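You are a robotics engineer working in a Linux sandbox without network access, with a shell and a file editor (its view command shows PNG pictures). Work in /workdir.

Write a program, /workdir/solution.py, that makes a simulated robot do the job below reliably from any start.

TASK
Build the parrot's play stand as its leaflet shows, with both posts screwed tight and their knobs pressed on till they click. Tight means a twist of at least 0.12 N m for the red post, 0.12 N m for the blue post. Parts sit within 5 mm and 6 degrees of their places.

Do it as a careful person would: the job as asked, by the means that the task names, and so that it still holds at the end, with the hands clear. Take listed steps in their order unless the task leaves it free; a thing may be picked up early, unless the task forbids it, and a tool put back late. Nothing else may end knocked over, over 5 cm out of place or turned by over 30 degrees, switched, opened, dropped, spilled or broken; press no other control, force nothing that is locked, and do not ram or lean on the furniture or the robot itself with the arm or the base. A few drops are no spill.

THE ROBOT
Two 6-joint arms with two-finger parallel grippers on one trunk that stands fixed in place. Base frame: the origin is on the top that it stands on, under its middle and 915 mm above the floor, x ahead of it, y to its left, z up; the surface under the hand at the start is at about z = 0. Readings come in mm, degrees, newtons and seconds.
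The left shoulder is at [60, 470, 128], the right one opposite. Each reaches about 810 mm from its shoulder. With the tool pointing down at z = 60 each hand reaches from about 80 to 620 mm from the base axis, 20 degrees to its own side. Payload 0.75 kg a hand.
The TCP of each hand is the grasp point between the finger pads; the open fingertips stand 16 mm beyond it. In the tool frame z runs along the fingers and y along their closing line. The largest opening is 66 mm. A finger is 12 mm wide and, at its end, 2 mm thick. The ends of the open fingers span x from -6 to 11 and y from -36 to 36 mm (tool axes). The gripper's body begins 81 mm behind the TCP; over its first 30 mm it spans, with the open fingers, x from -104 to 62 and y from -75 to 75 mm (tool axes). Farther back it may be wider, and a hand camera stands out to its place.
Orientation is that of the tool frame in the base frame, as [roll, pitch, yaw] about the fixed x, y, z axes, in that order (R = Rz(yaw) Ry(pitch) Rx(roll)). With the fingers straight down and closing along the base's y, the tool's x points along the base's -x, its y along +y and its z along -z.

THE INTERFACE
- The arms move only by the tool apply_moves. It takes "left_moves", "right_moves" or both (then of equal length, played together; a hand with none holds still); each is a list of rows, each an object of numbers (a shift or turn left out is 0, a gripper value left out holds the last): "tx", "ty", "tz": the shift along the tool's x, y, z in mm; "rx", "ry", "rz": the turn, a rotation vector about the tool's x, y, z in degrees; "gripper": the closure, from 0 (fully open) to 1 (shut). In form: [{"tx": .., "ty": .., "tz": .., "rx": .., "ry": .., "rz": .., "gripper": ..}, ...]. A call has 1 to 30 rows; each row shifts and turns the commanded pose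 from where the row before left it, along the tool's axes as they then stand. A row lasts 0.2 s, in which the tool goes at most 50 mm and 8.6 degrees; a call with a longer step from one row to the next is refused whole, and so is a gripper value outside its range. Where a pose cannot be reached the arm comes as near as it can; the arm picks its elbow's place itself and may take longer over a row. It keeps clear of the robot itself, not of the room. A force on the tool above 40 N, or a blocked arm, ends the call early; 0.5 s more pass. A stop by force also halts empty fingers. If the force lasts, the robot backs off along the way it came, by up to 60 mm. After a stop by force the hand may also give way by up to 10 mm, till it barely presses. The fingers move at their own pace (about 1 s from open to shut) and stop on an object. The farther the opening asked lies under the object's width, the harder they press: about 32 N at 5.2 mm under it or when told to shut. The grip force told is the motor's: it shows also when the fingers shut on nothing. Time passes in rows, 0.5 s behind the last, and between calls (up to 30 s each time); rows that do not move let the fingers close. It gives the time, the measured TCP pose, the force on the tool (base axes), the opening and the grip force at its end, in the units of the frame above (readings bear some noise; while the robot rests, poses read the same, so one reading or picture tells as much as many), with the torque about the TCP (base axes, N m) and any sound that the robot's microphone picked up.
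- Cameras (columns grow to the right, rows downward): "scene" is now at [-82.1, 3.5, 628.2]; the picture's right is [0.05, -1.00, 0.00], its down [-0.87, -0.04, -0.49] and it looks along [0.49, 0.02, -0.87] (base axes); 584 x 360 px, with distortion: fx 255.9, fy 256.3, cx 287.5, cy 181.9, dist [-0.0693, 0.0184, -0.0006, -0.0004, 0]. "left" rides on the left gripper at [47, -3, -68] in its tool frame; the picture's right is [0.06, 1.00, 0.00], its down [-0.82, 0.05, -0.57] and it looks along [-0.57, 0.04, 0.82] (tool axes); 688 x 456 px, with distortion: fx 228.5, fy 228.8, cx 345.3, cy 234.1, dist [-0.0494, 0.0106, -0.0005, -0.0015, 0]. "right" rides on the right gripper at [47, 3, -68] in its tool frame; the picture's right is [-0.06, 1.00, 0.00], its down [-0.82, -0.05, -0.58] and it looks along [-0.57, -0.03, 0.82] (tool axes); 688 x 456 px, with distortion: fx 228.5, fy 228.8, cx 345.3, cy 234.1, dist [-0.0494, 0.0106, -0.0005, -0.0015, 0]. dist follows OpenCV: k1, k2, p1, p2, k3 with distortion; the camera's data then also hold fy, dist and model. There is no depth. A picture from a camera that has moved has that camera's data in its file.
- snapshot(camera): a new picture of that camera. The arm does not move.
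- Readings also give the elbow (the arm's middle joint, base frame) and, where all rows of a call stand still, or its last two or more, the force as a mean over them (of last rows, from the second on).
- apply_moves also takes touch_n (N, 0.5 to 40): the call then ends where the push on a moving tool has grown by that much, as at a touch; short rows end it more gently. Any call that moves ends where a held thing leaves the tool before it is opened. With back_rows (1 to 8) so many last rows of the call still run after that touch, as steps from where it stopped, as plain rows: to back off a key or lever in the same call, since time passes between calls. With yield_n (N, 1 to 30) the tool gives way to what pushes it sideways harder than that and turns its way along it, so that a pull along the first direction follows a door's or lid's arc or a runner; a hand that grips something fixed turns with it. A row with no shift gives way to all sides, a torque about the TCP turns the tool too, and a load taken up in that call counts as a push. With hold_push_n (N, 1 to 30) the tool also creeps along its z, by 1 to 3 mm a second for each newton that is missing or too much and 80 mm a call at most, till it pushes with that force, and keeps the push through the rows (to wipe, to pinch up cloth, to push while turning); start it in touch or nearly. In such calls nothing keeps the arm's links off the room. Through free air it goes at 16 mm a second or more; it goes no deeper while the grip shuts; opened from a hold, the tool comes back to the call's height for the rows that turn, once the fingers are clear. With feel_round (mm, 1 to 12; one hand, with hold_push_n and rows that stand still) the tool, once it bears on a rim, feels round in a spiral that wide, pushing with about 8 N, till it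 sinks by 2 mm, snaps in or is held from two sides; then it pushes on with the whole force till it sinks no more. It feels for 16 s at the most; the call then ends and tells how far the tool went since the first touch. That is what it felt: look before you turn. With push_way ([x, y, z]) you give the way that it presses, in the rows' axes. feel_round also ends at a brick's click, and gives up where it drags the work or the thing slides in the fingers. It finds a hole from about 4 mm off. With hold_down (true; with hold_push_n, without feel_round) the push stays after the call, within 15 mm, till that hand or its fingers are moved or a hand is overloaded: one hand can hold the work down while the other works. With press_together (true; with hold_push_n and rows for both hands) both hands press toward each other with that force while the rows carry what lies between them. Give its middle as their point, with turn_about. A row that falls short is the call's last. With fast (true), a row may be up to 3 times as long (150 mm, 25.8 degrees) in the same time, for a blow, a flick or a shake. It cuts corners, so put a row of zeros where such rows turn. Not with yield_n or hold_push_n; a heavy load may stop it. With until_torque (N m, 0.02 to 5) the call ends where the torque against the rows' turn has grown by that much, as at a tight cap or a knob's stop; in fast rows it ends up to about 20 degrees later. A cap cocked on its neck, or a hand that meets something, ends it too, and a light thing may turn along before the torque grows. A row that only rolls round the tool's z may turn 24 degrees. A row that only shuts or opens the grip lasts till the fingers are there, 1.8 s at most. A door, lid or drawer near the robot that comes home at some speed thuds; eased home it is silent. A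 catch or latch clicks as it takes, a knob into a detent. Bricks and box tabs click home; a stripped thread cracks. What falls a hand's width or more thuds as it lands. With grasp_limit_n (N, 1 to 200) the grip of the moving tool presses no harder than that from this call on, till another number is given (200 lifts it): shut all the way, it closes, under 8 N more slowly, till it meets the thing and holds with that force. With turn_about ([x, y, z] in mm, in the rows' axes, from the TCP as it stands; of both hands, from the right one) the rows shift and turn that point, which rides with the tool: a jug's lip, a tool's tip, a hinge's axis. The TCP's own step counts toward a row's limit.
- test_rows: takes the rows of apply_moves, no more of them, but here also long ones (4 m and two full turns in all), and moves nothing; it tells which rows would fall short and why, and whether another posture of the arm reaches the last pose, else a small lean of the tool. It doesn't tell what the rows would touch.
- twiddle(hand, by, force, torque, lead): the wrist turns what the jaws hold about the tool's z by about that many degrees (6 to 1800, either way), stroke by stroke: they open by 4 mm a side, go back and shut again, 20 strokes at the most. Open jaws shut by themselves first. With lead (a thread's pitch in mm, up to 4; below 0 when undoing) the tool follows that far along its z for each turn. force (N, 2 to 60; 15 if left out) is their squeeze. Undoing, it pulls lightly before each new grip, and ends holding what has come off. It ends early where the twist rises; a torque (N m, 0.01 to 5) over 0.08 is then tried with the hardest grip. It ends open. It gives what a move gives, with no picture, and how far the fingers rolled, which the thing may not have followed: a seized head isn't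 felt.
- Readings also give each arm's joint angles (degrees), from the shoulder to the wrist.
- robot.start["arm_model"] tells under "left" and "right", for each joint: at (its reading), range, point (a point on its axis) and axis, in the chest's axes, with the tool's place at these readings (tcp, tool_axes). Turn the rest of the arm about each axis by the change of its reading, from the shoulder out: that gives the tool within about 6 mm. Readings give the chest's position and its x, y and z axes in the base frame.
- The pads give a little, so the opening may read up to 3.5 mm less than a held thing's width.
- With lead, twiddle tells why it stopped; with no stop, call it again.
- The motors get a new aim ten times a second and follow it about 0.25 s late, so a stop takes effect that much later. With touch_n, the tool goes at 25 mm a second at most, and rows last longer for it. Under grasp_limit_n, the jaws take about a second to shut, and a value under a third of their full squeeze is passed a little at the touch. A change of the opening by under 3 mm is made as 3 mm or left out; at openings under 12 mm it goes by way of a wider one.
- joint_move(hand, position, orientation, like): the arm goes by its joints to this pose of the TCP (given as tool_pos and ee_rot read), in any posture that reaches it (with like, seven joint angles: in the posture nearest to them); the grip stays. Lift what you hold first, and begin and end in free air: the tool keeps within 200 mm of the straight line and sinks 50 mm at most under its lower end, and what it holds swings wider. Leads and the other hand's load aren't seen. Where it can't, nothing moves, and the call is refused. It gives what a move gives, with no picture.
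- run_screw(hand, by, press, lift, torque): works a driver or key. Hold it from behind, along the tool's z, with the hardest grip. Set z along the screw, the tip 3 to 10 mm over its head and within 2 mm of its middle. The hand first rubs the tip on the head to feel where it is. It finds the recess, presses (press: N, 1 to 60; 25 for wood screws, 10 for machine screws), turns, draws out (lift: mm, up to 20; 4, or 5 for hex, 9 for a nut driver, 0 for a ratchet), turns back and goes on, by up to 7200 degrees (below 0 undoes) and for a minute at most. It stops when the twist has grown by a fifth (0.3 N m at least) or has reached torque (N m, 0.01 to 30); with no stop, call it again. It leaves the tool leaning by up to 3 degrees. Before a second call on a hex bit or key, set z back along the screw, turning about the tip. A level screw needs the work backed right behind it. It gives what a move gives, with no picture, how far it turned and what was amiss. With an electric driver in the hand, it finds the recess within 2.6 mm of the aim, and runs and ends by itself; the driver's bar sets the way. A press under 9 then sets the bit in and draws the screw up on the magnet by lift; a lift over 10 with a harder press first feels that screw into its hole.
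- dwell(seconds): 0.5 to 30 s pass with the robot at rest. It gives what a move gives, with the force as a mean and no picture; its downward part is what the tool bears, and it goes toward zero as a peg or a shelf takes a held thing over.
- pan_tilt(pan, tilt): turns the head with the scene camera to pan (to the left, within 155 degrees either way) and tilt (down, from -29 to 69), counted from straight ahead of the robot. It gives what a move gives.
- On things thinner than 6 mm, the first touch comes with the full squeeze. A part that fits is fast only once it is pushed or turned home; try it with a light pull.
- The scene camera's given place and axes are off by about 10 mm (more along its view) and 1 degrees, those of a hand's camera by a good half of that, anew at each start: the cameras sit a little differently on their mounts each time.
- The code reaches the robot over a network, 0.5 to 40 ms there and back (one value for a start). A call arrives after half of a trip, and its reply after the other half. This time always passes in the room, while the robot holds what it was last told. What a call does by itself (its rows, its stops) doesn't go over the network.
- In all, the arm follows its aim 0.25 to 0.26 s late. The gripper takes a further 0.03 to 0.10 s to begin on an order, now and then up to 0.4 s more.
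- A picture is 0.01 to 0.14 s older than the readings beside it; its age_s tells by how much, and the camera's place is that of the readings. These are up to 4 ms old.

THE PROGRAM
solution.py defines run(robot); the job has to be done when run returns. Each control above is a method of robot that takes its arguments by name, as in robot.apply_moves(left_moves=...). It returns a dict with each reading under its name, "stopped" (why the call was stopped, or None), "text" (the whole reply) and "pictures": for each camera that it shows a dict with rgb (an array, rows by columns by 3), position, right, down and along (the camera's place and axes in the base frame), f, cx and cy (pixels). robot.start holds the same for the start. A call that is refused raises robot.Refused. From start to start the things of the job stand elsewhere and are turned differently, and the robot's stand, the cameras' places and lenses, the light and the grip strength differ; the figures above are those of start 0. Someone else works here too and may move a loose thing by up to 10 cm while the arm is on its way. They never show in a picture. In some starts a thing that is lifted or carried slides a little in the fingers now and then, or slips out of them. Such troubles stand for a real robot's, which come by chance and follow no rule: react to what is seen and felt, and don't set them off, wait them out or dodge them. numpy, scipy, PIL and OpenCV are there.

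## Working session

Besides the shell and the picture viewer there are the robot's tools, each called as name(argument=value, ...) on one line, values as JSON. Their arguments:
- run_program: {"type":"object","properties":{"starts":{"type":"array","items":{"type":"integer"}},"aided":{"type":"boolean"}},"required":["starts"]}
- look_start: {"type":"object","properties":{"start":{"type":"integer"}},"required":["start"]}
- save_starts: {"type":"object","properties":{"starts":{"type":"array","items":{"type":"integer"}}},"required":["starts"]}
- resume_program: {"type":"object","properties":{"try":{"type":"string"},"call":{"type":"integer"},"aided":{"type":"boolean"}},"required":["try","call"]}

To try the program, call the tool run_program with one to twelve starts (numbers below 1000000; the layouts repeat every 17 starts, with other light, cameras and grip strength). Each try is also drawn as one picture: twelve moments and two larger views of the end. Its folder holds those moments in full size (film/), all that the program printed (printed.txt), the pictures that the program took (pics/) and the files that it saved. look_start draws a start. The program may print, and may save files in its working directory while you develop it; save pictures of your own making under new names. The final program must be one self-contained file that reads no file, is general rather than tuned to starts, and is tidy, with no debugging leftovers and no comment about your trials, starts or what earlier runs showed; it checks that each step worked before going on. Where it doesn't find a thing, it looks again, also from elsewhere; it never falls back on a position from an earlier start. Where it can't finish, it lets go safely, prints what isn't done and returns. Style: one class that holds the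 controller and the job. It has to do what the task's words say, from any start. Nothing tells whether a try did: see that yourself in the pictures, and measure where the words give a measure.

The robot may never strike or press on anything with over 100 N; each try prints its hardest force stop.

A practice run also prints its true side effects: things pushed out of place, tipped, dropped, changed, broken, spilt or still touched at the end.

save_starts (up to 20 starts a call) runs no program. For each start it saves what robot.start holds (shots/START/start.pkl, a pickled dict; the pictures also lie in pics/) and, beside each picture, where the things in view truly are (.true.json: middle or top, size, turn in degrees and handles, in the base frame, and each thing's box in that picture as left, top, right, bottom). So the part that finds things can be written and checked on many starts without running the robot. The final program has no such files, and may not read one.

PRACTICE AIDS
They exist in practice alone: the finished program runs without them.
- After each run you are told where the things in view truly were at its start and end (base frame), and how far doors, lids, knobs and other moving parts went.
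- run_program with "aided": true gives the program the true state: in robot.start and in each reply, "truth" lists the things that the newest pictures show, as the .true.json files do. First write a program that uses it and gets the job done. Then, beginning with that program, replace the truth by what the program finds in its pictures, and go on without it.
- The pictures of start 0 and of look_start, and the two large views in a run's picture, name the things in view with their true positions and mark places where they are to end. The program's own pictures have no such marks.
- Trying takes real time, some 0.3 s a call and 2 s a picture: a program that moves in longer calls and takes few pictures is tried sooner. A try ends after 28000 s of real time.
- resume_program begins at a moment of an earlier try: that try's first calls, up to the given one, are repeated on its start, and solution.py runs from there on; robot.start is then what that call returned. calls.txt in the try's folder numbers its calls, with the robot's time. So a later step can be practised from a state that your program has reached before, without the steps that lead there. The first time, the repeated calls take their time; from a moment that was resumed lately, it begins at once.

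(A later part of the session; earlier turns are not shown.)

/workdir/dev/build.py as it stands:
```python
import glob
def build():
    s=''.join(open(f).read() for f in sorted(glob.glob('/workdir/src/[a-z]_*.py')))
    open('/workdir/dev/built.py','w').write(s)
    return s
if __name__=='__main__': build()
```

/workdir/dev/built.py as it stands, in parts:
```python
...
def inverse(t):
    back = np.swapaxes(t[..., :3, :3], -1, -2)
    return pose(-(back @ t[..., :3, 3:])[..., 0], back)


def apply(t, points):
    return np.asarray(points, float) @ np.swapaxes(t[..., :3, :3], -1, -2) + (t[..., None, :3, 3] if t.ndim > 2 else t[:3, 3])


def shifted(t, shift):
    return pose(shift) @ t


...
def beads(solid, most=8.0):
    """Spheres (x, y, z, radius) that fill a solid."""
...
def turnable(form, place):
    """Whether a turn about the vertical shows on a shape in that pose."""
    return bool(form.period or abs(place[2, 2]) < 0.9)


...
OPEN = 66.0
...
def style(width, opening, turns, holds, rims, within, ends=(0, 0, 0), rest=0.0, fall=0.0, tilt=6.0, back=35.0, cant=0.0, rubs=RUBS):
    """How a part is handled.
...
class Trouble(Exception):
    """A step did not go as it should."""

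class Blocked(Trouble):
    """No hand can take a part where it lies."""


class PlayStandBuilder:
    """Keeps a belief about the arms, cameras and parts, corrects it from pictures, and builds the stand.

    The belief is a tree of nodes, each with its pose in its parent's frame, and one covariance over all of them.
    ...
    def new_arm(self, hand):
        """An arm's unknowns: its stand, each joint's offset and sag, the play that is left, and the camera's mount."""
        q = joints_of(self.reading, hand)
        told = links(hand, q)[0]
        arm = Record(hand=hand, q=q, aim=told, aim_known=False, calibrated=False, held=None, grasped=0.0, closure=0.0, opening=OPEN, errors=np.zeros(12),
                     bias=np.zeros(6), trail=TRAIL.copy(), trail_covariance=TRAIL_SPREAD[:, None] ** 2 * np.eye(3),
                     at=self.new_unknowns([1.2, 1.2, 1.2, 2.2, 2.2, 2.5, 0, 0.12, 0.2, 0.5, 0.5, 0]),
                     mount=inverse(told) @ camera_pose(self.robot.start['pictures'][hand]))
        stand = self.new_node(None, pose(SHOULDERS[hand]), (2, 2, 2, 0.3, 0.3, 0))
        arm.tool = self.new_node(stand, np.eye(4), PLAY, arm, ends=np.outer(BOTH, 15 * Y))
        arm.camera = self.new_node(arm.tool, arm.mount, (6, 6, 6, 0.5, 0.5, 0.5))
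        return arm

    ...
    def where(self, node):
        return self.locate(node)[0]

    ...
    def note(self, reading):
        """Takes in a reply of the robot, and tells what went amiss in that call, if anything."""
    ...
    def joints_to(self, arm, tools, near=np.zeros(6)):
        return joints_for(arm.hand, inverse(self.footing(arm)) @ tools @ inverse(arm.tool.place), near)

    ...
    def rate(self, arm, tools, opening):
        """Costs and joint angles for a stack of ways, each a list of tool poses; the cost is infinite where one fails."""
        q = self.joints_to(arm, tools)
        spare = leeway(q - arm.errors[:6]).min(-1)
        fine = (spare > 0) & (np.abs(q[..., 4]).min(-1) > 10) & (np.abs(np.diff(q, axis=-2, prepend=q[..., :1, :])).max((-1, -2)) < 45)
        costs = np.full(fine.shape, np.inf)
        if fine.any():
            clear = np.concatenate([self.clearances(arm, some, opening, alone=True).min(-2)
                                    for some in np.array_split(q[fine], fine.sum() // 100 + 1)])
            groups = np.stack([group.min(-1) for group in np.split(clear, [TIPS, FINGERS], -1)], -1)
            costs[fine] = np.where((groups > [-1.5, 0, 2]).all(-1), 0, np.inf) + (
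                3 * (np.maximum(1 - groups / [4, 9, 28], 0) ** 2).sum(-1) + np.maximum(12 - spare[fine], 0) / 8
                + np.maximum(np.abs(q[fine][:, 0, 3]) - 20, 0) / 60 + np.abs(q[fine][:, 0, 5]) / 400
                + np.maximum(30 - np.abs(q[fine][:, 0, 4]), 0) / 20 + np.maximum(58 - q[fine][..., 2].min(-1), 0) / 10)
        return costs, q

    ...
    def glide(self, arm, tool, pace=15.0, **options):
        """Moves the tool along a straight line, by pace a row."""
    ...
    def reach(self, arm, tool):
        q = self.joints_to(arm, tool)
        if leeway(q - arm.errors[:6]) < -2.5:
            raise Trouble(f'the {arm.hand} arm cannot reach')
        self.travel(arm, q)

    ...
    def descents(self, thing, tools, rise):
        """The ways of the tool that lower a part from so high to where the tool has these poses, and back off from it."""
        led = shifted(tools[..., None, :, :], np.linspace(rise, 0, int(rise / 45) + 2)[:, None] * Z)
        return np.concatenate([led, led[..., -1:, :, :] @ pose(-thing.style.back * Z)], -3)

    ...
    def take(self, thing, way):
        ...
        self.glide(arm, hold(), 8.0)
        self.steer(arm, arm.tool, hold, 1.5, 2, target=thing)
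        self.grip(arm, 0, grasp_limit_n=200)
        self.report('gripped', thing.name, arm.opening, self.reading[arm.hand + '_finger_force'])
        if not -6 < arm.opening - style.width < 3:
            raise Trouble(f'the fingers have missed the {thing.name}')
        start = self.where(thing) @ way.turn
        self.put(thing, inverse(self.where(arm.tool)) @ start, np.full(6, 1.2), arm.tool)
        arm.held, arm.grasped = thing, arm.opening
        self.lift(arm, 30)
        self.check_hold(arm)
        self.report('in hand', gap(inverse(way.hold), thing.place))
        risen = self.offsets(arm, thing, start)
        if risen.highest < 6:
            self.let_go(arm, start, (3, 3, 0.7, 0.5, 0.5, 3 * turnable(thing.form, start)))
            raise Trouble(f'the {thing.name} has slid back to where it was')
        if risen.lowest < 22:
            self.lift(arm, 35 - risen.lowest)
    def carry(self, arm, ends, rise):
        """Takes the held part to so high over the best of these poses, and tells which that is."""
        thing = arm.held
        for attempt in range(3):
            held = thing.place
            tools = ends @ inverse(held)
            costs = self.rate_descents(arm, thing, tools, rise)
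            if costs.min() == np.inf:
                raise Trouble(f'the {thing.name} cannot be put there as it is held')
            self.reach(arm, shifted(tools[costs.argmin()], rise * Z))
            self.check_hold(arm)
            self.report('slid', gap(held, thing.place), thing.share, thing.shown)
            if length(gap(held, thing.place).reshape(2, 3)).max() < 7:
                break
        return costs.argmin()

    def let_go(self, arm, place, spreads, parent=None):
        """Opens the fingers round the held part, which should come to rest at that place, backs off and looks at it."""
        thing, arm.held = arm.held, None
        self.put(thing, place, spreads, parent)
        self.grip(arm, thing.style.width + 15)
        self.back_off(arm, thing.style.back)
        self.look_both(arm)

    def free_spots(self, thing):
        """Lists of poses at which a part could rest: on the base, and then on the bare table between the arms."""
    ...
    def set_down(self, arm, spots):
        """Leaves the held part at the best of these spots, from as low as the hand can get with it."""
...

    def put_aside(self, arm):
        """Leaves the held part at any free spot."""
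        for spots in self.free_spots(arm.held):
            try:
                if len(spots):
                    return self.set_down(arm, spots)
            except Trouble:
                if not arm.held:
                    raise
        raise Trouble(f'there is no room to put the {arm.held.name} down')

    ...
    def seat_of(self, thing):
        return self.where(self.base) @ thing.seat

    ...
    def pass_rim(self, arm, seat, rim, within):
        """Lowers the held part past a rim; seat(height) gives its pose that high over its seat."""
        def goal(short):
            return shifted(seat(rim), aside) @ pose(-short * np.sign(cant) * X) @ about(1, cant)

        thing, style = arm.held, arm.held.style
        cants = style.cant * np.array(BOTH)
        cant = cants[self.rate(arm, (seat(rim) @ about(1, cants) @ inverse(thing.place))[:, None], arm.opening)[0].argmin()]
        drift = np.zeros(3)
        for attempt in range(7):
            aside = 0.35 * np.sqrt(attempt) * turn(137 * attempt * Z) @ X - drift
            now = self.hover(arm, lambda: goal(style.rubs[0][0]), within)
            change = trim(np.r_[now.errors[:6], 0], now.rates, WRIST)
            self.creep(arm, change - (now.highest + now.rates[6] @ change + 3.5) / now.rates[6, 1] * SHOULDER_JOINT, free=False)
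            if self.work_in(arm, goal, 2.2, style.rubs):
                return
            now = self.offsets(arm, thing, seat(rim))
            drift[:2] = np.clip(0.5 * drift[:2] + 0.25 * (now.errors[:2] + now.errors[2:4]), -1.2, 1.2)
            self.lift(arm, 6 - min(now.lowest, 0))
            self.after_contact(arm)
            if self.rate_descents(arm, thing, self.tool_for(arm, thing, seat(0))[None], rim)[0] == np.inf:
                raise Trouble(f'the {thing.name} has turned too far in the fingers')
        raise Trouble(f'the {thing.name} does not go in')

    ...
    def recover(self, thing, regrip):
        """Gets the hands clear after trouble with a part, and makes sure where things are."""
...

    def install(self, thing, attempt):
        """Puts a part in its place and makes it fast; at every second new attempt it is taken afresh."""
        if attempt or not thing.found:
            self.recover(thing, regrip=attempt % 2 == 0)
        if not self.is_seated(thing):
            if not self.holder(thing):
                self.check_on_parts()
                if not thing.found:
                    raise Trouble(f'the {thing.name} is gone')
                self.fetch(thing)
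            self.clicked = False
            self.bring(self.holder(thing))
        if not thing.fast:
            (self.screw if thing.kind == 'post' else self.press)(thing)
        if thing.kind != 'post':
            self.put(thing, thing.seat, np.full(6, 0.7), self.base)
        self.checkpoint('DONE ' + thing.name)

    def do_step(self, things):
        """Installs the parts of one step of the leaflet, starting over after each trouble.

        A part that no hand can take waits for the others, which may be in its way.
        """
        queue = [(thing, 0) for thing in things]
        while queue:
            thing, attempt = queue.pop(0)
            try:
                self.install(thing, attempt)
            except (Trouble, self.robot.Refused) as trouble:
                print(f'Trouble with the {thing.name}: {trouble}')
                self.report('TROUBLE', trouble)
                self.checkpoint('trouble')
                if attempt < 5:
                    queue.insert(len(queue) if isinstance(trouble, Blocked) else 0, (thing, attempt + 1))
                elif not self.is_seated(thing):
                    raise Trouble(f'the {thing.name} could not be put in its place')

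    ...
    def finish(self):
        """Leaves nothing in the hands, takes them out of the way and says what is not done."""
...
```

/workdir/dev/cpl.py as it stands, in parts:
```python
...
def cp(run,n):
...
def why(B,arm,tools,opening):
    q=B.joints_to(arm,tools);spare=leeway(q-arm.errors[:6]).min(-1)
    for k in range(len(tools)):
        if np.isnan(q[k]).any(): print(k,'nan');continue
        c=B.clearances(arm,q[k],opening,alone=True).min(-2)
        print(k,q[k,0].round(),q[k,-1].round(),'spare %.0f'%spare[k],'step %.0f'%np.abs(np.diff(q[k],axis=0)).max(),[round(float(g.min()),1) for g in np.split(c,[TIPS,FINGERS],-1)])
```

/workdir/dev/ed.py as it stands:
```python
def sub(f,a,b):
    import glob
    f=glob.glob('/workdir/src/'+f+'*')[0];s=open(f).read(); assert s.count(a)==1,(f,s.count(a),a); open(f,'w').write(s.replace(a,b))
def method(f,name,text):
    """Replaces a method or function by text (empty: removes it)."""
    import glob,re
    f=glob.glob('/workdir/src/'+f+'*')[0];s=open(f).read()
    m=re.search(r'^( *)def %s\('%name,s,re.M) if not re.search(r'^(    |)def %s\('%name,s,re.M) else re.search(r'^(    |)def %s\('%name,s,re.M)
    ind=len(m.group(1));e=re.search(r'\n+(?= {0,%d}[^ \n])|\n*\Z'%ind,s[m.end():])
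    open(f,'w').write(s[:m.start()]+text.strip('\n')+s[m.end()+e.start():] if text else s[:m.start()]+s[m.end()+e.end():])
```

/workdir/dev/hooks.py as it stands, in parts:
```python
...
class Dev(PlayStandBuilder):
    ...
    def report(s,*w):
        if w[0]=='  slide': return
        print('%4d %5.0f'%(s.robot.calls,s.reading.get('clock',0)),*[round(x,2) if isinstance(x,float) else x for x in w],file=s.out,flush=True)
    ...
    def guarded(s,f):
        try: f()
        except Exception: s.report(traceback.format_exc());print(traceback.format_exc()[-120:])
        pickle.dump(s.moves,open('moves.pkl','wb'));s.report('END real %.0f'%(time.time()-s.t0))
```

```bash
cd /workdir; cat src/d_vision.py; ls runs | tail -20; cat dev/sum.py dev/cpl.py dev/final.py
```

```text
# ---------------------------------------------------------------- pictures

# Hue angle (from, to) and saturation (from, to) of each paint in the plane of log(R/G) and log(G/B).
PAINTS = {'wood': (42, 88, 0.1, 0.66), 'red': (-16, 11, 0.45, 9), 'blue': (-142, -98, 0.3, 9),
          'green': (112, 158, 0.28, 9), 'yellow': (69, 100, 0.47, 9), 'orange': (15, 52, 0.48, 9)}


def ramp(value, middle, width):
    return np.clip((value - middle) / width + 0.5, 0, 1)


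def camera_pose(data):
    return pose(data['position'], Rotation.from_matrix(np.array([data['right'], data['down'], data['along']]).T).as_matrix())


def develop(data):
    """A picture with its lens, its camera's pose as read, and its colours set against the white."""
    rgb = np.asarray(data['rgb'], np.float32)
    soft = cv2.GaussianBlur(rgb, (0, 0), 0.7)
    log = np.log(soft + 10)
    a, b = log[..., 0] - log[..., 1], log[..., 1] - log[..., 2]
    pale = (soft.min(2) > 100) & (soft.max(2) < 252)
    white = np.zeros(2)
    for reach in (0.2, 0.12, 0.08):
        near = pale & (np.hypot(a - white[0], b - white[1]) < reach)
        if near.sum() > 1500:
            white = np.array([np.median(a[near]), np.median(b[near])])
    a, b = a - white[0], b - white[1]
    return Record(rgb=soft, light=log.mean(2), hue=np.degrees(np.arctan2(b, a)), strength=np.hypot(a, b),
                  focal=np.array([data['f'], data.get('fy', data['f'])]), centre=np.array([data['cx'], data['cy']]),
                  lens=np.array(data.get('dist', np.zeros(5)), float), size=np.array(rgb.shape[1::-1]),
                  pose=camera_pose(data), free=np.ones(rgb.shape[:2], np.uint8), maps={})


def paint_map(picture, hue):
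    """How much each pixel looks like that paint, from 0 to 1.  In a glare, paints look paler and yellower."""
    if hue not in picture.maps:
        a0, a1, s0, s1 = PAINTS[hue]
        brightness = picture.rgb.max(2)
        glare = ramp(brightness, 220, 60)
        strength = picture.strength / (1 - 0.3 * glare)
        picture.maps[hue] = (ramp(picture.hue, a0, 10) * ramp(picture.hue - 22 * glare, a1, -10) * ramp(strength, s0, 0.5 * s0)
                             * ramp(strength, s1, -0.2) * ramp(brightness, 45, 25)).astype(np.float32)
    return picture.maps[hue]


def project(picture, points):
    """The pixels of points in the camera's frame; what lies behind the camera comes out far off."""
    k1, k2, p1, p2, k3 = picture.lens
    depth = np.maximum(points[..., 2], 1e-3)
    x, y = np.clip(points[..., 0] / depth, -3, 3), np.clip(points[..., 1] / depth, -3, 3)
    r2 = x * x + y * y
    radial = 1 + np.minimum(r2, 4) * (k1 + np.minimum(r2, 4) * (k2 + np.minimum(r2, 4) * k3))
    return np.stack([x * radial + 2 * p1 * x * y + p2 * (r2 + 2 * x * x),
                     y * radial + p1 * (r2 + 2 * y * y) + 2 * p2 * x * y], -1) * picture.focal + picture.centre


def pixels_of(picture, points):
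    return project(picture, apply(inverse(picture.pose), points))


def sample(image, pixels):
    pixels = pixels.astype(np.float32)
    return cv2.remap(image, pixels[..., 0], pixels[..., 1], cv2.INTER_LINEAR, borderMode=cv2.BORDER_REPLICATE)


def in_view(picture, pixels, border=4):
    inside = ((pixels > border) & (pixels < picture.size - 1 - border)).all(-1)
    index = np.clip(np.rint(pixels), 0, picture.size - 1).astype(int)
    return inside & (picture.free[index[..., 1], index[..., 0]] > 0)


def blank_fingers(picture, mount, opening):
    """Marks the pixels that the camera's own fingers cover."""
    corners = np.array([(-38, 9.8, -80), (-2.4, 0, 16), (8, 0, 17), (8, 2.5, 15), (17, 23, -33), (20, 60, -37), (20, 120, -50)])
    covered = np.zeros_like(picture.free)
    for sign in BOTH:
        pixels = project(picture, apply(inverse(mount), (corners + opening / 2 * Y) * [1, sign, 1]))
        pixels = np.vstack([pixels, picture.centre + [sign * 900, 500], [pixels[0, 0], picture.centre[1] + 500]])
        cv2.fillPoly(covered, [np.rint(pixels).astype(np.int32)], 1)
    picture.free[cv2.dilate(covered, np.ones((7, 7))) > 0] = 0


def visible_marks(picture, scene, spheres):
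    """The contour points of the things in scene, a list of (shape, pose), that nothing hides."""
    eye = picture.pose[:3, 3]
    rows = []
    for owner, (form, place) in enumerate(scene):
        c = contour(form, apply(inverse(place), eye))
        rows.append(np.c_[apply(place, c[:, 0:3]), c[:, 3:6] @ place[:3, :3].T, c[:, 6:9] @ place[:3, :3].T, c[:, 9:11],
                          np.full(len(c), owner), apply(place, c[:, 11:])])
    rows = np.vstack(rows)
    rows = rows[((rows[:, :3] - eye) @ picture.pose[:3, 2] > 12) & in_view(picture, pixels_of(picture, rows[:, :3]))]
    hidden = behind_spheres(spheres, eye, rows[:, :3])
    for owner, (form, place) in enumerate(scene):
        middle = apply(place, form.middle) - eye
        near = np.flatnonzero(~hidden & (length(cross(unit(rows[:, :3] - eye), middle)) < form.radius))
        back = inverse(place)
        for solid in form.solids if len(near) else ():
            hidden[near] |= hides(solid, apply(back, eye), apply(back, rows[near, 12:]), np.where(rows[near, 11] == owner, -0.7, 0.6))
    rows = rows[~hidden]
    points = rows[:, :3]
    pixels = pixels_of(picture, points)
    slopes = np.stack([(pixels_of(picture, points + 0.1 * axis) - pixels) / 0.1 for axis in (X, Y, Z)], 2)
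    along, outward = (slopes @ rows[:, 3:6, None])[..., 0], (slopes @ rows[:, 6:9, None])[..., 0]
    normals = unit(along)[:, ::-1] * [1, -1]
    normals *= np.sign((outward * normals).sum(1, keepdims=True))
    return Record(points=points, pixels=pixels, normals=normals, slopes=(normals[:, :, None] * slopes).sum(1),
                  hues=rows[:, 9].astype(int), owners=rows[:, 11].astype(int),
                  weights=np.minimum(length(along) * rows[:, 10] / 2.5, 1.0))


def find_edges(picture, marks, reaches):
    """Searches across each mark, as far as its reach, for its edge: the offset in pixels and whether there was one."""
    offsets = np.arange(-np.ceil(reaches.max()) - 3, np.ceil(reaches.max()) + 3.1, 0.5)
    grid = marks.pixels[:, None] + offsets[:, None] * marks.normals[:, None]
    along = marks.normals[:, None, ::-1] * [1, -1]
    colours = (sample(picture.rgb, grid) + sample(picture.rgb, grid + along) + sample(picture.rgb, grid - along)) / 3
    slope = np.zeros(grid.shape[:2])
    slope[:, 1:-1] = length(colours[:, 2:] - colours[:, :-2])
    fits = np.zeros(grid.shape[:2])
    for index in np.unique(marks.hues):
        rows, hue = marks.hues == index, HUES[index]
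        values = sample(paint_map(picture, hue) if hue in PAINTS else picture.light, grid[rows])
        inner, outer = np.roll(values, 4, 1), np.roll(values, -4, 1)
        if hue in PAINTS:
            fits[rows] = inner * (1 - 0.7 * outer) * np.minimum(slope[rows] / 14, 1) * ramp(slope[rows], 40, 200)
        elif hue == 'steel':
            fits[rows] = np.minimum(slope[rows] / 60, 1)
        else:
            fits[rows] = np.minimum((outer - inner) / (1.2 if hue == 'dark' else 1.0), 1)
    peak = (slope >= np.roll(slope, 1, 1)) & (slope > np.roll(slope, -1, 1)) & (np.abs(offsets) <= reaches[:, None])
    fits *= peak & (fits > 0.1) & in_view(picture, grid, 2)
    best = np.argmax(fits * np.exp(-(offsets / reaches[:, None]) ** 2), 1)
    rows = np.arange(len(best))
    found = fits[rows, best] > 0
    best = np.clip(best, 1, len(offsets) - 2)
    left, middle, right = slope[rows, best - 1], slope[rows, best], slope[rows, best + 1]
    fine = np.clip(0.5 * (left - right) / np.minimum(left - 2 * middle + right, -1e-6), -0.5, 0.5)
    return offsets[best] + 0.5 * fine, found


def top_view(picture, hue, xs, ys, height):
    """What shows at each spot of a level: a paint, or for 'rim k' an edge across the k-th of twelve directions."""
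    pixels = pixels_of(picture, lattice(xs, ys, [height])).reshape(len(xs), len(ys), 2)
    seen = in_view(picture, pixels)
    if hue in PAINTS:
        return sample(paint_map(picture, hue), pixels) * seen
    down, right = np.gradient(cv2.GaussianBlur(sample(picture.light, pixels), (0, 0), 0.6), xs[1] - xs[0])
    way = spokes(24)[int(hue.split()[1])]
    across, along = np.abs(down * way[0] + right * way[1]), np.abs(down * way[1] - right * way[0])
    return cv2.dilate(np.clip((across - 1.5 * along) / 0.04, 0, 1).astype(np.float32), np.ones((2, 2))) * seen


def likely_places(picture, form, lie, floor, low, high, cell=2.0):
    """Where between the corners low and high a shape may lie so on a floor: (score up to 1, pose), best first."""
    lie = shifted(lie, floor * Z)
    rim = int(max(np.abs(apply(lie, points)[:, :2]).max() for points, _, _ in form.probes) * 1.5 / cell) + 1
    span = int(15 / cell)
    xs, ys = [np.arange(a - (rim + span) * cell, b + (rim + span) * cell, cell) for a, b in zip(low, high)]
    size = np.array([len(xs), len(ys)]) - 2 * rim
    best, best_yaw, views = np.full(size, -9.0), np.zeros(size), {}
    for yaw in np.arange(0, max(form.period if lie[2, 2] > 0.9 else 360 * turnable(form, lie), 1), 4.0):
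        score = np.zeros(size, np.float32)
        for points, hue, weight in form.probes:
            for x, y, z in apply(about(2, yaw) @ lie, points).round(1):
                if (hue, z) not in views:
                    views[hue, z] = top_view(picture, hue, xs, ys, z).astype(np.float32)
                i, j = rim + round(x / cell), rim + round(y / cell)
                score += np.float32(weight / len(points)) * views[hue, z][i:i + size[0], j:j + size[1]]
        best_yaw[score > best] = yaw
        best = np.maximum(best, score)
    best = best / sum(max(weight, 0) for _, _, weight in form.probes)
    smooth = cv2.GaussianBlur(best, (0, 0), 0.8)
    peaks = (smooth >= cv2.dilate(smooth, np.ones((2 * span + 1, 2 * span + 1)))) & (best > 0.2)
    peaks = np.argwhere(peaks[span:-span, span:-span]) + span
    return sorted(((best[i, j], flat(xs[i + rim], ys[j + rim], 0, best_yaw[i, j]) @ lie) for i, j in peaks),
                  key=lambda found: -found[0])
042_start7
043_start18
043_start19
043_start20
043_start21
043_start23
043_start25
043_start26
043_start27
043_start28
043_start6
044_start35
044_start41
045_start41
046_start36
046_start38
059_start80
059_start88
059_start89
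059_start97
import sys,re,glob
for run in sys.argv[1:]:
  for d in sorted(glob.glob('/workdir/runs/'+run+'*')):
    L=open(d+'/out.txt').read().split('\n');print('==',d[14:],[l for l in L if 'END' in l][-1:])
    o=[];aims=rims=last=0
    for l in L:
        if ' aim ' in l: aims+=1
        if ' rim ' in l: rims+=1
        if 'DONE' in l:
            n=int(l.split()[0]);o.append('%s %d(a%d r%d)'%(''.join(w[0] if k==0 else w[:2] for k,w in enumerate(l.split('DONE ')[1].split(' real')[0].split())),n-last,aims,rims));last=n;aims=rims=0
    print(' '.join(o))
    k=0
    for l in L:
        if ('TROUBLE' in l or 'Error' in l or 'inspect' in l and False or 'TEXT' in l and 'torque grew' not in l and 'snap' not in l or 'TRUTH' in l and 'base' not in l and 'post' not in l) and k<int(__import__('os').environ.get('K',14)): print(l[:150]);k+=1
from core import *
import hooks
def cp(run,n):
    d=pickle.load(open('/workdir/runs/%s/cp/%d.pkl'%(run,n),'rb'))
    B=PlayStandBuilder.__new__(PlayStandBuilder);B.__dict__.update(d['state'])
    for k,f in kit().items():
        t=B.things[k];t.form=f;t.style=STYLES.get(t.kind);t.seat=seats().get(k)
        if t.style: t.ends=t.style.ends
    for t in B.things.values(): t.__dict__.setdefault('home',pose(-99*Z))
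    B.report=lambda *w:print(*w)
    return B
def why(B,arm,tools,opening):
    q=B.joints_to(arm,tools);spare=leeway(q-arm.errors[:6]).min(-1)
    for k in range(len(tools)):
        if np.isnan(q[k]).any(): print(k,'nan');continue
        c=B.clearances(arm,q[k],opening,alone=True).min(-2)
        print(k,q[k,0].round(),q[k,-1].round(),'spare %.0f'%spare[k],'step %.0f'%np.abs(np.diff(q[k],axis=0)).max(),[round(float(g.min()),1) for g in np.split(c,[TIPS,FINGERS],-1)])
"""Writes the self-contained program (no reports, no checkpoints) to the given path."""
import re,sys
sys.path.insert(0,'/workdir/dev')
from build import build
s=build()
s=re.sub(r"\n    def report\(self.*\n.*\n","",s)
out=[]
for l in s.split('\n'):
    if re.match(r"\s*self\.(report|checkpoint)\(",l):
        continue
    out.append(l)
s='\n'.join(out).rstrip()+'\n\n\ndef run(robot):\n    PlayStandBuilder(robot).run()\n'
open(sys.argv[1],'w').write(s);compile(s,'s','exec')
```

```bash
cd /workdir; K=12 python3 dev/sum.py 059; grep -n -E "way|TROUBLE|hand over|in hand|slid|DONE" runs/059_start80/out.txt | tail -32 | cut -c1-170
```

```text
== 059_start80 [' 834  1022 END real 1440']
rpo 95(a4 r2) bpo 80(a3 r3) yri 51(a4 r3) gri 47(a4 r3) p 36(a3 r3) rkn 45(a3 r2) bkn 45(a2 r3) s1 151(a16 r25) s2 42(a2 r5) r1 24(a2 r2) r2 25(a3 r2) r3 25(a3 r2) r4 23(a2 r2) c1 86(a2 r2) c2 52(a2 r2)
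 520   626    TEXT apply_moves stopped in row 4 (right hand): the force on the tool passed its limit at 40 N (the readings are from after the stop); t
 521   630 TROUBLE stopped in row 4 (right hand): the force on the tool passed its limit at 40 N (the readings are from after the stop); the commanded
 705   836 TROUBLE the cup 1 cannot be put there as it is held
 710   845 TROUBLE the cup 1 cannot be put there as it is held
== 059_start88 [' 719   960 END real 1269']
rpo 108(a2 r2) bpo 90(a4 r4) yri 45(a3 r3) gri 51(a4 r3) p 35(a2 r2) rkn 61(a4 r4) bkn 66(a3 r2) s1 43(a3 r5) s2 44(a3 r4) r1 27(a2 r3) r2 27(a3 r3) r3 28(a3 r2) r4 26(a3 r2) c1 28(a3 r2) c2 33(a4 r3)
  29    46 TROUBLE the red post has slid back to where it was
== 059_start89 [' 684   863 END real 1147']
rpo 85(a2 r2) bpo 76(a3 r2) yri 51(a5 r3) gri 52(a4 r5) p 41(a3 r3) rkn 52(a3 r3) bkn 47(a2 r2) s1 54(a3 r9) s2 40(a2 r5) r1 26(a3 r2) r2 25(a2 r3) r3 23(a2 r2) r4 27(a3 r3) c1 30(a2 r3) c2 48(a2 r2)
== 059_start97 [' 777   971 END real 1320']
rpo 94(a2 r2) bpo 89(a3 r3) yri 49(a4 r3) gri 44(a3 r3) p 36(a4 r2) rkn 49(a4 r2) bkn 50(a3 r3) s1 82(a9 r12) s2 57(a4 r9) r1 24(a2 r2) r2 23(a2 r2) r3 23(a2 r2) r4 23(a2 r2) c1 79(a2 r2) c2 48(a2 r2)
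 229   320    TRUTH yellow chew ring [105. -21.  34.] -30.0 0
 655   786 TROUBLE the cup 1 cannot be put there as it is held
 660   796 TROUBLE the cup 1 cannot be put there as it is held
640: 616   748 CHECKPOINT DONE rung 1 real 1105
643: 617   748 way rung 2 0.15 right [ 2.5  0.  10. ]
655: 627   758 in hand [-0.97 -0.07  0.79  0.21 -0.34  0.22]
657: 629   761 slid [-0.37  0.07  0.28 -0.01  0.37 -0.04] 0.72 82.82
671: 641   770 CHECKPOINT DONE rung 2 real 1140
674: 642   770 way rung 3 0.12 right [ 2.5  0.  10. ]
686: 652   780 in hand [ 0.08 -0.05 -0.32  0.34 -0.09  0.15]
688: 654   784 slid [-0.17  0.03 -0.13 -0.01  0.25 -0.05] 0.7 82.04
702: 666   793 CHECKPOINT DONE rung 3 real 1175
705: 667   793 way rung 4 0.17 right [ 2.5  0.  10. ]
717: 677   804 in hand [ 0.1  -0.03 -1.27 -0.   -0.31  0.04]
719: 679   808 slid [ 0.01  0.02 -0.12 -0.   -0.04 -0.01] 0.85 82.12
731: 689   816 CHECKPOINT DONE rung 4 real 1210
734: 690   816 way cup 1 5.54 left [ 1.17  0.   35.98]
750: 705   836 in hand [ 0.66 -0.25 -1.14 -0.59  0.39  0.75]
751: 705   836 TROUBLE the cup 1 cannot be put there as it is held
754: 710   845 TROUBLE the cup 1 cannot be put there as it is held
759: 717   857 slid [-0.22  0.17  0.12  0.46 -0.84 -0.17] 0.88 40.0
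768: 727   868 hand over 4.68 [ 52. 108.   0.] left
780: 737   884 in hand [ 1.94  0.38 -0.74 -0.76 -0.34 -0.07]
782: 739   888 slid [ 0.26 -0.47  0.33  0.36  0.46 -0.26] 0.9 42.0
788: 746   894 way cup 1 3.0 right [ 1.9   0.   35.58]
804: 762   916 in hand [-0.94 -0.65  0.28 -0.   -1.19  0.13]
806: 765   925 slid [ 0.01  0.05 -0.53  0.46  0.76 -0.13] 0.74 70.0
818: 775   932 CHECKPOINT DONE cup 1 real 1354
822: 778   937 hand over 3.47 [ 52. 108.   0.] left
834: 788   952 in hand [-1.31  0.23  0.36 -0.16  0.09 -0.13]
836: 790   957 slid [ 0.84 -0.23 -1.14 -0.88 -0.42 -0.02] 0.84 77.0
842: 797   962 way cup 2 3.24 right [ 1.9   0.   35.58]
858: 814   987 in hand [ 1.91  0.12  2.01 -0.68 -0.66  0.04]
860: 817   994 slid [-0.22  0.02  0.08  0.12  0.5  -0.03] 0.8 74.0
872: 827  1001 CHECKPOINT DONE cup 2 real 1426
```

```bash
cd /workdir; cat > dev/t1.py <<'E'
import sys; sys.path.insert(0,'dev')
from cpl import *
for run,n in (('059_start80',705),('059_start97',655)):
    B=cp(run,n);arm=B.arms['left'];t=arm.held
    tools=B.seat_of(t)@t.style.turns@inverse(t.place)
    D=B.descents(t,tools,t.style.rise)
    q=B.joints_to(arm,D);ok=~np.isnan(q).any((1,2))
    why(B,arm,D[ok],t.style.width+15)
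E
python3 dev/t1.py 2>&1 | tail -30
```

```text
0 [-75.  55.  34. -29.  80.  69.] [-73.  52.  38. -29.  80.  71.] spare 9 step 4 [11.5, 7.8, -16.9]
1 [-76.  46.  50. -26.  66.  58.] [-75.  43.  55. -27.  66.  60.] spare 17 step 4 [3.9, -6.6, -13.5]
2 [-78.  41.  59. -21.  56.  42.] [-77.  38.  64. -22.  55.  44.] spare 22 step 5 [0.9, -7.8, -10.4]
3 [-81.  39.  64. -12.  49.  22.] [-80.  35.  70. -13.  47.  23.] spare 24 step 5 [-1.0, -10.9, -19.2]
4 [-84.  38.  66.  -0.  46.  -1.] [-84.  34.  72.  -0.  44.  -1.] spare 25 step 6 [1.8, -12.1, -29.2]
5 [-86.  39.  64.  12.  49. -25.] [-87.  34.  70.  12.  47. -26.] spare 24 step 5 [1.8, -7.7, -28.7]
6 [-89.  41.  59.  21.  56. -45.] [-90.  37.  65.  22.  54. -47.] spare 22 step 5 [6.2, -5.5, -16.7]
7 [-91.  46.  51.  26.  66. -61.] [-92.  43.  55.  27.  65. -63.] spare 17 step 4 [11.5, 4.1, -0.1]
8 [-92.  54.  36.  29.  80. -73.] [-94.  51.  39.  29.  79. -75.] spare 10 step 4 [11.5, 16.9, -2.1]
0 [-75.  53.  37. -29.  79.  70.] [-73.  51.  41. -30.  79.  72.] spare 10 step 4 [11.1, 7.2, -15.4]
1 [-76.  45.  52. -27.  65.  59.] [-75.  42.  57. -27.  64.  61.] spare 18 step 4 [3.7, -7.5, -14.4]
2 [-78.  41.  61. -21.  54.  43.] [-77.  37.  66. -22.  53.  45.] spare 22 step 5 [0.4, -8.6, -10.4]
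3 [-81.  38.  66. -12.  47.  22.] [-80.  34.  71. -13.  46.  24.] spare 25 step 5 [-0.8, -11.6, -19.6]
4 [-84.  37.  67.   0.  45.  -1.] [-84.  33.  73.   0.  43.  -2.] spare 26 step 6 [2.7, -11.6, -32.0]
5 [-86.  38.  66.  13.  47. -25.] [-87.  34.  71.  13.  46. -27.] spare 25 step 5 [2.7, -7.0, -28.7]
6 [-89.  41.  61.  22.  55. -46.] [-90.  37.  66.  23.  54. -48.] spare 22 step 5 [6.8, -3.8, -15.5]
7 [-91.  45.  52.  27.  65. -61.] [-92.  42.  56.  28.  65. -64.] spare 18 step 4 [11.1, 5.9, 1.3]
8 [-92.  53.  37.  29.  79. -73.] [-94.  51.  40.  30.  79. -75.] spare 10 step 4 [11.1, 18.4, -3.9]
```

```bash
cd /workdir; cat dev/offline3.py; cat dev/ed.py; nproc; time python3 dev/offline3.py 0 2 4 7 12 2>&1 | cut -c1-220 | tail -60
```

```text
from offline import *
for n in map(int,sys.argv[1:]):
    B=world(n);print('start',n,B.where(B.base)[:2,3],round(yaw_of(B.where(B.base))))
    for t in B.things.values(): t.found=True;t.home=B.where(t)
    B.park=lambda a:0;B.look=lambda name:develop(B.robot.start['pictures']['scene']);B.take=lambda *a:0;B.set_down=lambda *a:0
    o=''
    for name,seat in seats().items():
        t=B.things[name];t0=time.time()
        w=B.choose(t,B.where(t),B.seat_of(t),t.style.rise);o+=' %s %.1f%s(%.1fs)'%(name,w.cost,w.arm.hand[0] if w.cost<99 else '',time.time()-t0)
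        if w.cost>8: B.hand_over(t,w.cost-2)
        if name=='red post': print([len(s) for s in B.free_spots(t)])
        B.put(t,seat,np.zeros(6),B.base);assert B.is_seated(t)
    print(o)
def sub(f,a,b):
    import glob
    f=glob.glob('/workdir/src/'+f+'*')[0];s=open(f).read(); assert s.count(a)==1,(f,s.count(a),a); open(f,'w').write(s.replace(a,b))
def method(f,name,text):
    """Replaces a method or function by text (empty: removes it)."""
    import glob,re
    f=glob.glob('/workdir/src/'+f+'*')[0];s=open(f).read()
    m=re.search(r'^( *)def %s\('%name,s,re.M) if not re.search(r'^(    |)def %s\('%name,s,re.M) else re.search(r'^(    |)def %s\('%name,s,re.M)
    ind=len(m.group(1));e=re.search(r'\n+(?= {0,%d}[^ \n])|\n*\Z'%ind,s[m.end():])
    open(f,'w').write(s[:m.start()]+text.strip('\n')+s[m.end()+e.start():] if text else s[:m.start()]+s[m.end()+e.end():])
2
start 0 [263. -74.] -173
[0, 40]
 red post 2.4l(0.2s) blue post 2.3l(0.3s) yellow ring 7.0r(0.0s) green ring 4.9l(0.0s) perch 5.4r(0.1s) red knob 3.7l(0.0s) blue knob 2.5l(0.0s) side 1 1.7r(0.0s) side 2 1.3r(0.0s) rung 1 0.2r(0.1s) rung 2 0.2r(0.1s) run
start 2 [267. -90.] -90
[0, 40]
 red post 2.5l(0.3s) blue post 2.2l(0.4s) yellow ring 5.5r(0.0s) green ring 6.8r(0.0s) perch 1.8r(0.1s) red knob 0.1l(0.1s) blue knob 6.7r(0.1s) side 1 1.2r(0.1s) side 2 1.6r(0.1s) rung 1 0.1r(0.1s) rung 2 0.1r(0.1s) run
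start 4 [ 238. -112.] -3
[0, 40]
hand over 1.348818375583472 [68. 92.  0.] left
 red post 2.2l(0.3s) blue post 2.0l(0.4s) yellow ring 5.5r(0.0s) green ring 5.3l(0.0s) perch 2.0r(0.1s) red knob 0.0l(0.1s) blue knob 0.9l(0.1s) side 1 1.1r(0.1s) side 2 1.3r(0.1s) rung 1 0.2r(0.1s) rung 2 0.2r(0.1s) run
start 7 [285. -91.] -91
[0, 40]
hand over 0.07390607173070066 [215.01 -89.78  26.  ] left
 red post 2.3l(0.3s) blue post 2.9l(0.4s) yellow ring 5.4r(0.0s) green ring 6.9r(0.0s) perch 2.2r(0.1s) red knob 0.7l(0.1s) blue knob inf(0.0s) side 1 1.2r(0.1s) side 2 1.6r(0.1s) rung 1 0.1r(0.1s) rung 2 0.1r(0.1s) rung
start 12 [225. -79.] 7
[0, 40]
hand over 3.0999735314853627 [ 52. 108.   0.] left
 red post 2.4l(0.3s) blue post 2.2l(0.4s) yellow ring 5.5r(0.0s) green ring 5.8l(0.0s) perch 1.0l(0.2s) red knob 0.0l(0.1s) blue knob 0.3l(0.1s) side 1 1.2r(0.1s) side 2 1.2r(0.1s) rung 1 0.2r(0.1s) rung 2 0.2r(0.1s) run
real	0m18.604s
user	0m18.627s
sys	0m0.144s
```

```bash
cd /workdir; python3 dev/offline3.py 0 2 4 7 12 2>&1 | sed -E 's/\([0-9.]+s\)//g' > /tmp/before.txt
cat > dev/e1.py <<'E'
import sys; sys.path.insert(0,'dev')
from ed import *
sub('f_','''class Blocked(Trouble):
    """No hand can take a part where it lies."""
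''','''class Blocked(Trouble):
    """No hand can take a part where it lies."""


class Misheld(Trouble):
    """A part sits in the fingers so that it cannot be put where it should go."""
''')
sub('f_',"held=None, grasped=0.0,","held=None, taken=None, grasped=0.0,")
sub('i_',"raise Trouble(f'the {thing.name} cannot be put there as it is held')","raise Misheld(f'the {thing.name} cannot be put there as it is held')")
sub('i_',"raise Trouble(f'the {thing.name} has turned too far in the fingers')","raise Misheld(f'the {thing.name} has turned too far in the fingers')")
sub('i_',"arm.held, arm.grasped = thing, arm.opening\n","arm.held, arm.taken, arm.grasped = thing, (start, self.where(arm.tool)), arm.opening\n")
method('i_','put_aside','''
    def put_back(self, arm):
        """Leaves the held part where it was taken from, with the hand turned as it was then."""
        thing, (place, tool) = arm.held, arm.taken
        tool = shifted(tool, apply(place, thing.form.middle) - apply(tool @ thing.place, thing.form.middle))
        dip = apply(place, thing.form.beads[:, :3])[:, 2].min() - apply(tool @ thing.place, thing.form.beads[:, :3])[:, 2].min()
        self.reach(arm, shifted(tool, (30 + dip) * Z))
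        with suppress(Trouble):
            self.glide(arm, tool, 4.0, free=False)
        self.let_go(arm, place, (4, 4, 0.7, 0.5, 0.5, 4 * turnable(thing.form, place)))

    def put_aside(self, arm):
        """Leaves the held part at any free spot, or else where it came from."""
        for spots in self.free_spots(arm.held):
            try:
                if len(spots):
                    return self.set_down(arm, spots)
            except Trouble:
                if not arm.held:
                    raise
        self.put_back(arm)
''')
sub('j_','''    def install(self, thing, attempt):
        """Puts a part in its place and makes it fast; at every second new attempt it is taken afresh."""
        if attempt or not thing.found:
            self.recover(thing, regrip=attempt % 2 == 0)
''','''    def install(self, thing, troubles):
        """Puts a part in its place and makes it fast; it is taken afresh if misheld, and after every second trouble."""
        if troubles or not thing.found:
            self.recover(thing, regrip=len(troubles) % 2 == 0 or isinstance(troubles[-1], Misheld))
''')
sub('j_','''        queue = [(thing, 0) for thing in things]
        while queue:
            thing, attempt = queue.pop(0)
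            try:
                self.install(thing, attempt)
''','''        queue = [(thing, []) for thing in things]
        while queue:
            thing, troubles = queue.pop(0)
            try:
                self.install(thing, troubles)
''')
sub('j_','''                if attempt < 5:
                    queue.insert(len(queue) if isinstance(trouble, Blocked) else 0, (thing, attempt + 1))
''','''                if len(troubles) < 7:
                    queue.insert(len(queue) if isinstance(trouble, Blocked) else 0, (thing, troubles + [trouble]))
''')
sub('g_',"3 * (np.maximum(1 - groups / [4, 9, 28], 0) ** 2).sum(-1) + np.maximum(12 - spare[fine], 0) / 8\n","3 * (np.maximum(1 - groups / [4, 9, 28], 0) ** 2).sum(-1) + np.maximum(6 - groups[:, 2], 0)\n                + np.maximum(12 - spare[fine], 0) / 8\n")
E
python3 dev/e1.py; python3 dev/build.py; python3 dev/offline3.py 0 2 4 7 12 2>&1 | sed -E 's/\([0-9.]+s\)//g' > /tmp/after.txt; cat /tmp/before.txt; diff /tmp/before.txt /tmp/after.txt
```

```text
start 0 [263. -74.] -173
[0, 40]
 red post 2.4l blue post 2.3l yellow ring 7.0r green ring 4.9l perch 5.4r red knob 3.7l blue knob 2.5l side 1 1.7r side 2 1.3r rung 1 0.2r rung 2 0.2r rung 3 0.4r rung 4 0.2r cup 1 1.2l cup 2 0.2l
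start 2 [267. -90.] -90
[0, 40]
 red post 2.5l blue post 2.2l yellow ring 5.5r green ring 6.8r perch 1.8r red knob 0.1l blue knob 6.7r side 1 1.2r side 2 1.6r rung 1 0.1r rung 2 0.1r rung 3 0.0r rung 4 0.1r cup 1 0.0l cup 2 2.8r
start 4 [ 238. -112.] -3
[0, 40]
hand over 1.348818375583472 [68. 92.  0.] left
 red post 2.2l blue post 2.0l yellow ring 5.5r green ring 5.3l perch 2.0r red knob 0.0l blue knob 0.9l side 1 1.1r side 2 1.3r rung 1 0.2r rung 2 0.2r rung 3 0.1r rung 4 0.2r cup 1 4.2l cup 2 inf
start 7 [285. -91.] -91
[0, 40]
hand over 0.07390607173070066 [215.01 -89.78  26.  ] left
 red post 2.3l blue post 2.9l yellow ring 5.4r green ring 6.9r perch 2.2r red knob 0.7l blue knob inf side 1 1.2r side 2 1.6r rung 1 0.1r rung 2 0.1r rung 3 0.1r rung 4 0.1r cup 1 0.0l cup 2 5.2r
start 12 [225. -79.] 7
[0, 40]
hand over 3.0999735314853627 [ 52. 108.   0.] left
 red post 2.4l blue post 2.2l yellow ring 5.5r green ring 5.8l perch 1.0l red knob 0.0l blue knob 0.3l side 1 1.2r side 2 1.2r rung 1 0.2r rung 2 0.2r rung 3 0.1r rung 4 0.2r cup 1 5.4l cup 2 inf
3c3
<  red post 2.4l blue post 2.3l yellow ring 7.0r green ring 4.9l perch 5.4r red knob 3.7l blue knob 2.5l side 1 1.7r side 2 1.3r rung 1 0.2r rung 2 0.2r rung 3 0.4r rung 4 0.2r cup 1 1.2l cup 2 0.2l
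---
>  red post 2.4l blue post 2.3l yellow ring 7.8r green ring 4.9l perch 5.4r red knob 3.7l blue knob 2.5l side 1 1.7r side 2 1.3r rung 1 0.2r rung 2 0.2r rung 3 0.4r rung 4 0.2r cup 1 1.2l cup 2 0.2l
6c6
<  red post 2.5l blue post 2.2l yellow ring 5.5r green ring 6.8r perch 1.8r red knob 0.1l blue knob 6.7r side 1 1.2r side 2 1.6r rung 1 0.1r rung 2 0.1r rung 3 0.0r rung 4 0.1r cup 1 0.0l cup 2 2.8r
---
>  red post 2.5l blue post 2.2l yellow ring 5.5r green ring 8.2r perch 1.8r red knob 0.1l blue knob 6.7r side 1 1.2r side 2 1.6r rung 1 0.1r rung 2 0.1r rung 3 0.0r rung 4 0.1r cup 1 0.0l cup 2 2.8r
17,18c17,19
< hand over 3.0999735314853627 [ 52. 108.   0.] left
<  red post 2.4l blue post 2.2l yellow ring 5.5r green ring 5.8l perch 1.0l red knob 0.0l blue knob 0.3l side 1 1.2r side 2 1.2r rung 1 0.2r rung 2 0.2r rung 3 0.1r rung 4 0.2r cup 1 5.4l cup 2 inf
---
> hand over 4.372739554846237 [52. 92.  0.] left
> hand over 4.396270594751306 [52. 92.  0.] left
>  red post 2.4l blue post 2.2l yellow ring 5.5r green ring 5.8l perch 1.0l red knob 0.0l blue knob 0.3l side 1 1.2r side 2 1.2r rung 1 0.2r rung 2 0.2r rung 3 0.1r rung 4 0.2r cup 1 8.6l cup 2 inf
```

```bash
cd /workdir; python3 - <<'E'
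import sys; sys.path.insert(0,'dev')
from ed import *
sub('g_',"+ np.maximum(6 - groups[:, 2], 0)\n","+ 3 * np.maximum(4.3 - groups[:, 2], 0)\n")
E
python3 dev/build.py; python3 dev/offline3.py 0 2 4 7 12 2>&1 | sed -E 's/\([0-9.]+s\)//g' > /tmp/after.txt; diff /tmp/before.txt /tmp/after.txt
cat > solution.py <<'E'
import sys; sys.path.insert(0,'/workdir/dev')
from hooks import *
class Drop(Dev):
    """Emulates a slip-out at the first lift: the fingers ease off while the hand goes on rising."""
    def lift(s,arm,height):
        done=s.__dict__.setdefault('dropped',[])
        if arm.held and height==30 and len(done)<4:
            done.append(1);super().lift(arm,18+6*len(done));s.report('DROP',arm.held.name)
            s.robot.apply_moves(**{arm.hand+'_moves':[{'rx':3*len(done),'gripper':max(0,1-(arm.held.style.width+3)/OPEN)}]})
            s.note(s.robot.apply_moves(**{arm.hand+'_moves':[{'gripper':1}]}))
        super().lift(arm,height)
def run(robot):
    B=Drop(robot,'/workdir/runs/059_start80/cp/273.pkl');B.limit=560;B.most_troubles=30
    for a in B.arms.values(): a.taken=None
    B.guarded(lambda:(B.do_step([B.things['perch']]),B.finish()))
E
```

```text
3c3
<  red post 2.4l blue post 2.3l yellow ring 7.0r green ring 4.9l perch 5.4r red knob 3.7l blue knob 2.5l side 1 1.7r side 2 1.3r rung 1 0.2r rung 2 0.2r rung 3 0.4r rung 4 0.2r cup 1 1.2l cup 2 0.2l
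---
>  red post 2.4l blue post 2.3l yellow ring 7.8r green ring 4.9l perch 5.4r red knob 3.7l blue knob 2.5l side 1 1.7r side 2 1.3r rung 1 0.2r rung 2 0.2r rung 3 0.4r rung 4 0.2r cup 1 1.2l cup 2 0.2l
16a17
> hand over 2.9313711288860507 [ 52. 108.   0.] left
18c19
<  red post 2.4l blue post 2.2l yellow ring 5.5r green ring 5.8l perch 1.0l red knob 0.0l blue knob 0.3l side 1 1.2r side 2 1.2r rung 1 0.2r rung 2 0.2r rung 3 0.1r rung 4 0.2r cup 1 5.4l cup 2 inf
---
>  red post 2.4l blue post 2.2l yellow ring 5.5r green ring 5.8l perch 1.0l red knob 0.0l blue knob 0.3l side 1 1.2r side 2 1.2r rung 1 0.2r rung 2 0.2r rung 3 0.1r rung 4 0.2r cup 1 10.0l cup 2 inf
```

resume_program(try="059_start80", call=273, aided=true)

```text
start 80: the program ran to its end; ended at 473 s after 88 calls; force stops 0; side effects: none; picture: runs/060_start80/film.png
truly, at the start (base frame, mm): play stand base middle [225.0, -79.0, 18.0], turned 7.0 degrees; ladder side middle [334.0, -352.0, 72.0], turned 9.0 degrees; ladder side middle [393.0, -343.0, 72.0], turned 9.0 degrees; ladder rung middle [227.0, -315.0, 12.0], turned -81.0 degrees; ladder rung middle [236.0, -374.0, 12.0], turned -81.0 degrees; ladder rung middle [246.0, -433.0, 12.0], turned -81.0 degrees; ladder rung middle [256.0, -493.0, 12.0], turned -81.0 degrees; treat cup middle [151.0, 290.0, 22.0], turned -91.0 degrees; treat cup middle [149.0, 200.0, 22.0], turned -91.0 degrees; yellow chew ring middle [393.0, -464.0, 13.0], turned -81.0 degrees; green chew ring middle [232.0, 164.0, 13.0], turned -91.0 degrees; perch middle [235.0, 102.0, 14.0], turned -1.0 degrees; red post middle [324.0, 287.0, 111.0], turned -91.0 degrees; red knob middle [236.0, 299.0, 18.0], turned -91.0 degrees; blue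 post middle [323.0, 212.0, 111.0], turned -91.0 degrees; blue knob middle [235.0, 237.0, 18.0], turned -91.0 degrees
truly, at the end (base frame, mm): play stand base middle [222.0, -79.0, 18.0], turned 8.0 degrees; ladder side middle [334.0, -352.0, 72.0], turned 9.0 degrees; ladder side middle [393.0, -343.0, 72.0], turned 9.0 degrees; ladder rung middle [227.0, -315.0, 12.0], turned -81.0 degrees; ladder rung middle [236.0, -374.0, 12.0], turned -81.0 degrees; ladder rung middle [246.0, -433.0, 12.0], turned -81.0 degrees; ladder rung middle [256.0, -493.0, 12.0], turned -81.0 degrees; treat cup middle [151.0, 289.0, 22.0], turned -91.0 degrees; treat cup middle [150.0, 199.0, 22.0], turned -91.0 degrees; yellow chew ring middle [105.0, -24.0, 34.0], turned -30.0 degrees; green chew ring middle [319.0, 8.0, 34.0], turned 67.0 degrees; perch middle [211.0, -8.0, 195.0], turned 8.0 degrees; red post middle [105.0, -23.0, 115.0], turned -160.0 degrees; red knob middle [237.0, 297.0, 18.0], turned -91.0 degrees; blue post middle [319.0, 7.0, 115.0], turned -87.0 degrees; blue knob middle [235.0, 235.0, 18.0], turned -91.0 degrees
Trouble with the perch: the perch has slipped out of the fingers
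Trouble with the perch: the perch has slipped out of the fingers
Trouble with the perch: row 1 steps farther than a row can; nothing moved
Not done: red knob, blue knob, side 1, side 2, rung 1, rung 2, rung 3, rung 4, cup 1, cup 2
```

```bash
cd /workdir; grep -v "  look\|  miss" runs/060_start80/out.txt | cut -c1-150 | head -70
```

```text
 274   360 scene bb:78/293 rk:0/0 bk:0/0 pp:64/38 s1:88/70 s2:87/18 r1:71/45 r2:87/44 r3:79/44 r4:75/44 c1:84/29 c2:79/33
 274   360 way perch 1.02 left [ 2.5   1.87 17.8 ]
 277   367 scene bb:81/335 rk:100/19 bk:100/18 pp:69/88 s1:87/78 s2:90/74 r1:75/45 r2:85/44 r3:78/44 r4:79/44 c1:83/45 c2:89/45
 278   367 left bb:93/285 rk:83/18 bk:89/49 pp:84/167 s1:89/27 s2:83/35 r1:78/18 r2:0/0 r3:0/0 r4:0/0 c1:74/35 c2:0/0
 280   369 at hand 0.93 165.13
 283   372 gripped perch 16.1 30.0
 284   374 DROP perch
 286   376 TROUBLE the perch has slipped out of the fingers
 286   376 CHECKPOINT trouble real 23
 294   392   cand perch left 0.99 [241.12  93.37   2.5 ] 0.8 174
 297   394 scene bb:81/335 rk:100/19 bk:100/18 pp:63/113 s1:87/78 s2:90/74 r1:77/45 r2:86/44 r3:79/44 r4:74/44 c1:85/45 c2:89/44
 297   394 way perch 1.03 left [ 2.5   1.87 17.8 ]
 299   398 scene bb:80/335 rk:100/19 bk:100/18 pp:68/87 s1:87/78 s2:90/74 r1:76/45 r2:83/44 r3:78/44 r4:79/44 c1:82/45 c2:88/44
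 300   398 left bb:97/270 rk:87/16 bk:93/49 pp:94/167 s1:95/23 s2:85/27 r1:87/4 r2:0/0 r3:0/0 r4:0/0 c1:78/32 c2:0/0
 302   399 at hand 0.99 164.38
 307   404 gripped perch 16.1 30.0
 308   406 DROP perch
 310   408 TROUBLE the perch has slipped out of the fingers
 310   408 CHECKPOINT trouble real 66
 318   425   cand perch left 1.0 [241.19  89.9    2.5 ] 0.78 174
 321   426 scene bb:81/335 rk:100/19 bk:100/18 pp:66/113 s1:87/78 s2:90/74 r1:78/45 r2:87/44 r3:82/44 r4:72/44 c1:85/45 c2:90/44
 321   426 way perch 1.04 left [ 2.5   1.87 17.8 ]
 323   430 scene bb:81/335 rk:100/19 bk:100/18 pp:67/88 s1:87/78 s2:90/74 r1:77/45 r2:86/44 r3:76/44 r4:75/44 c1:86/45 c2:86/44
 324   430 left bb:97/279 rk:70/10 bk:89/49 pp:95/168 s1:88/27 s2:86/35 r1:77/18 r2:0/0 r3:0/0 r4:0/0 c1:72/29 c2:0/0
 326   432 at hand 0.96 165.25
 335   438    TRUTH perch [237.  88.  14.] -1.0 0
 335   439 gripped perch 16.1 29.9
 336   440 DROP perch
 337   440 TROUBLE row 1 steps farther than a row can; nothing moved
 337   440 CHECKPOINT trouble real 113
 343   453 slid [-0.55 -3.11  0.72 -0.44 -0.49  0.03] 0.93 138.61
 343   453 CHECKPOINT hover real 135
 346   456   aim [ 1.39 -6.9   1.3  -6.18  0.46  0.06 12.95] 7.04
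 349   458   aim [-0.27 -1.29 -0.31 -1.    0.02  0.13  3.84] 1.31
 352   460 rim [ 1.19  0.27  1.24 -0.11  1.35  0.   -5.86] -5.54
 355   462 rim [-0.48 -0.05 -0.49  0.02 -0.38 -0.45 -1.88] -1.14
 359   465 left at [-0.73 -0.1   0.63 -0.3  -0.13  0.02] 0.98 131.58
 359   465 CHECKPOINT DONE perch real 163
 361   473 END real 170
```

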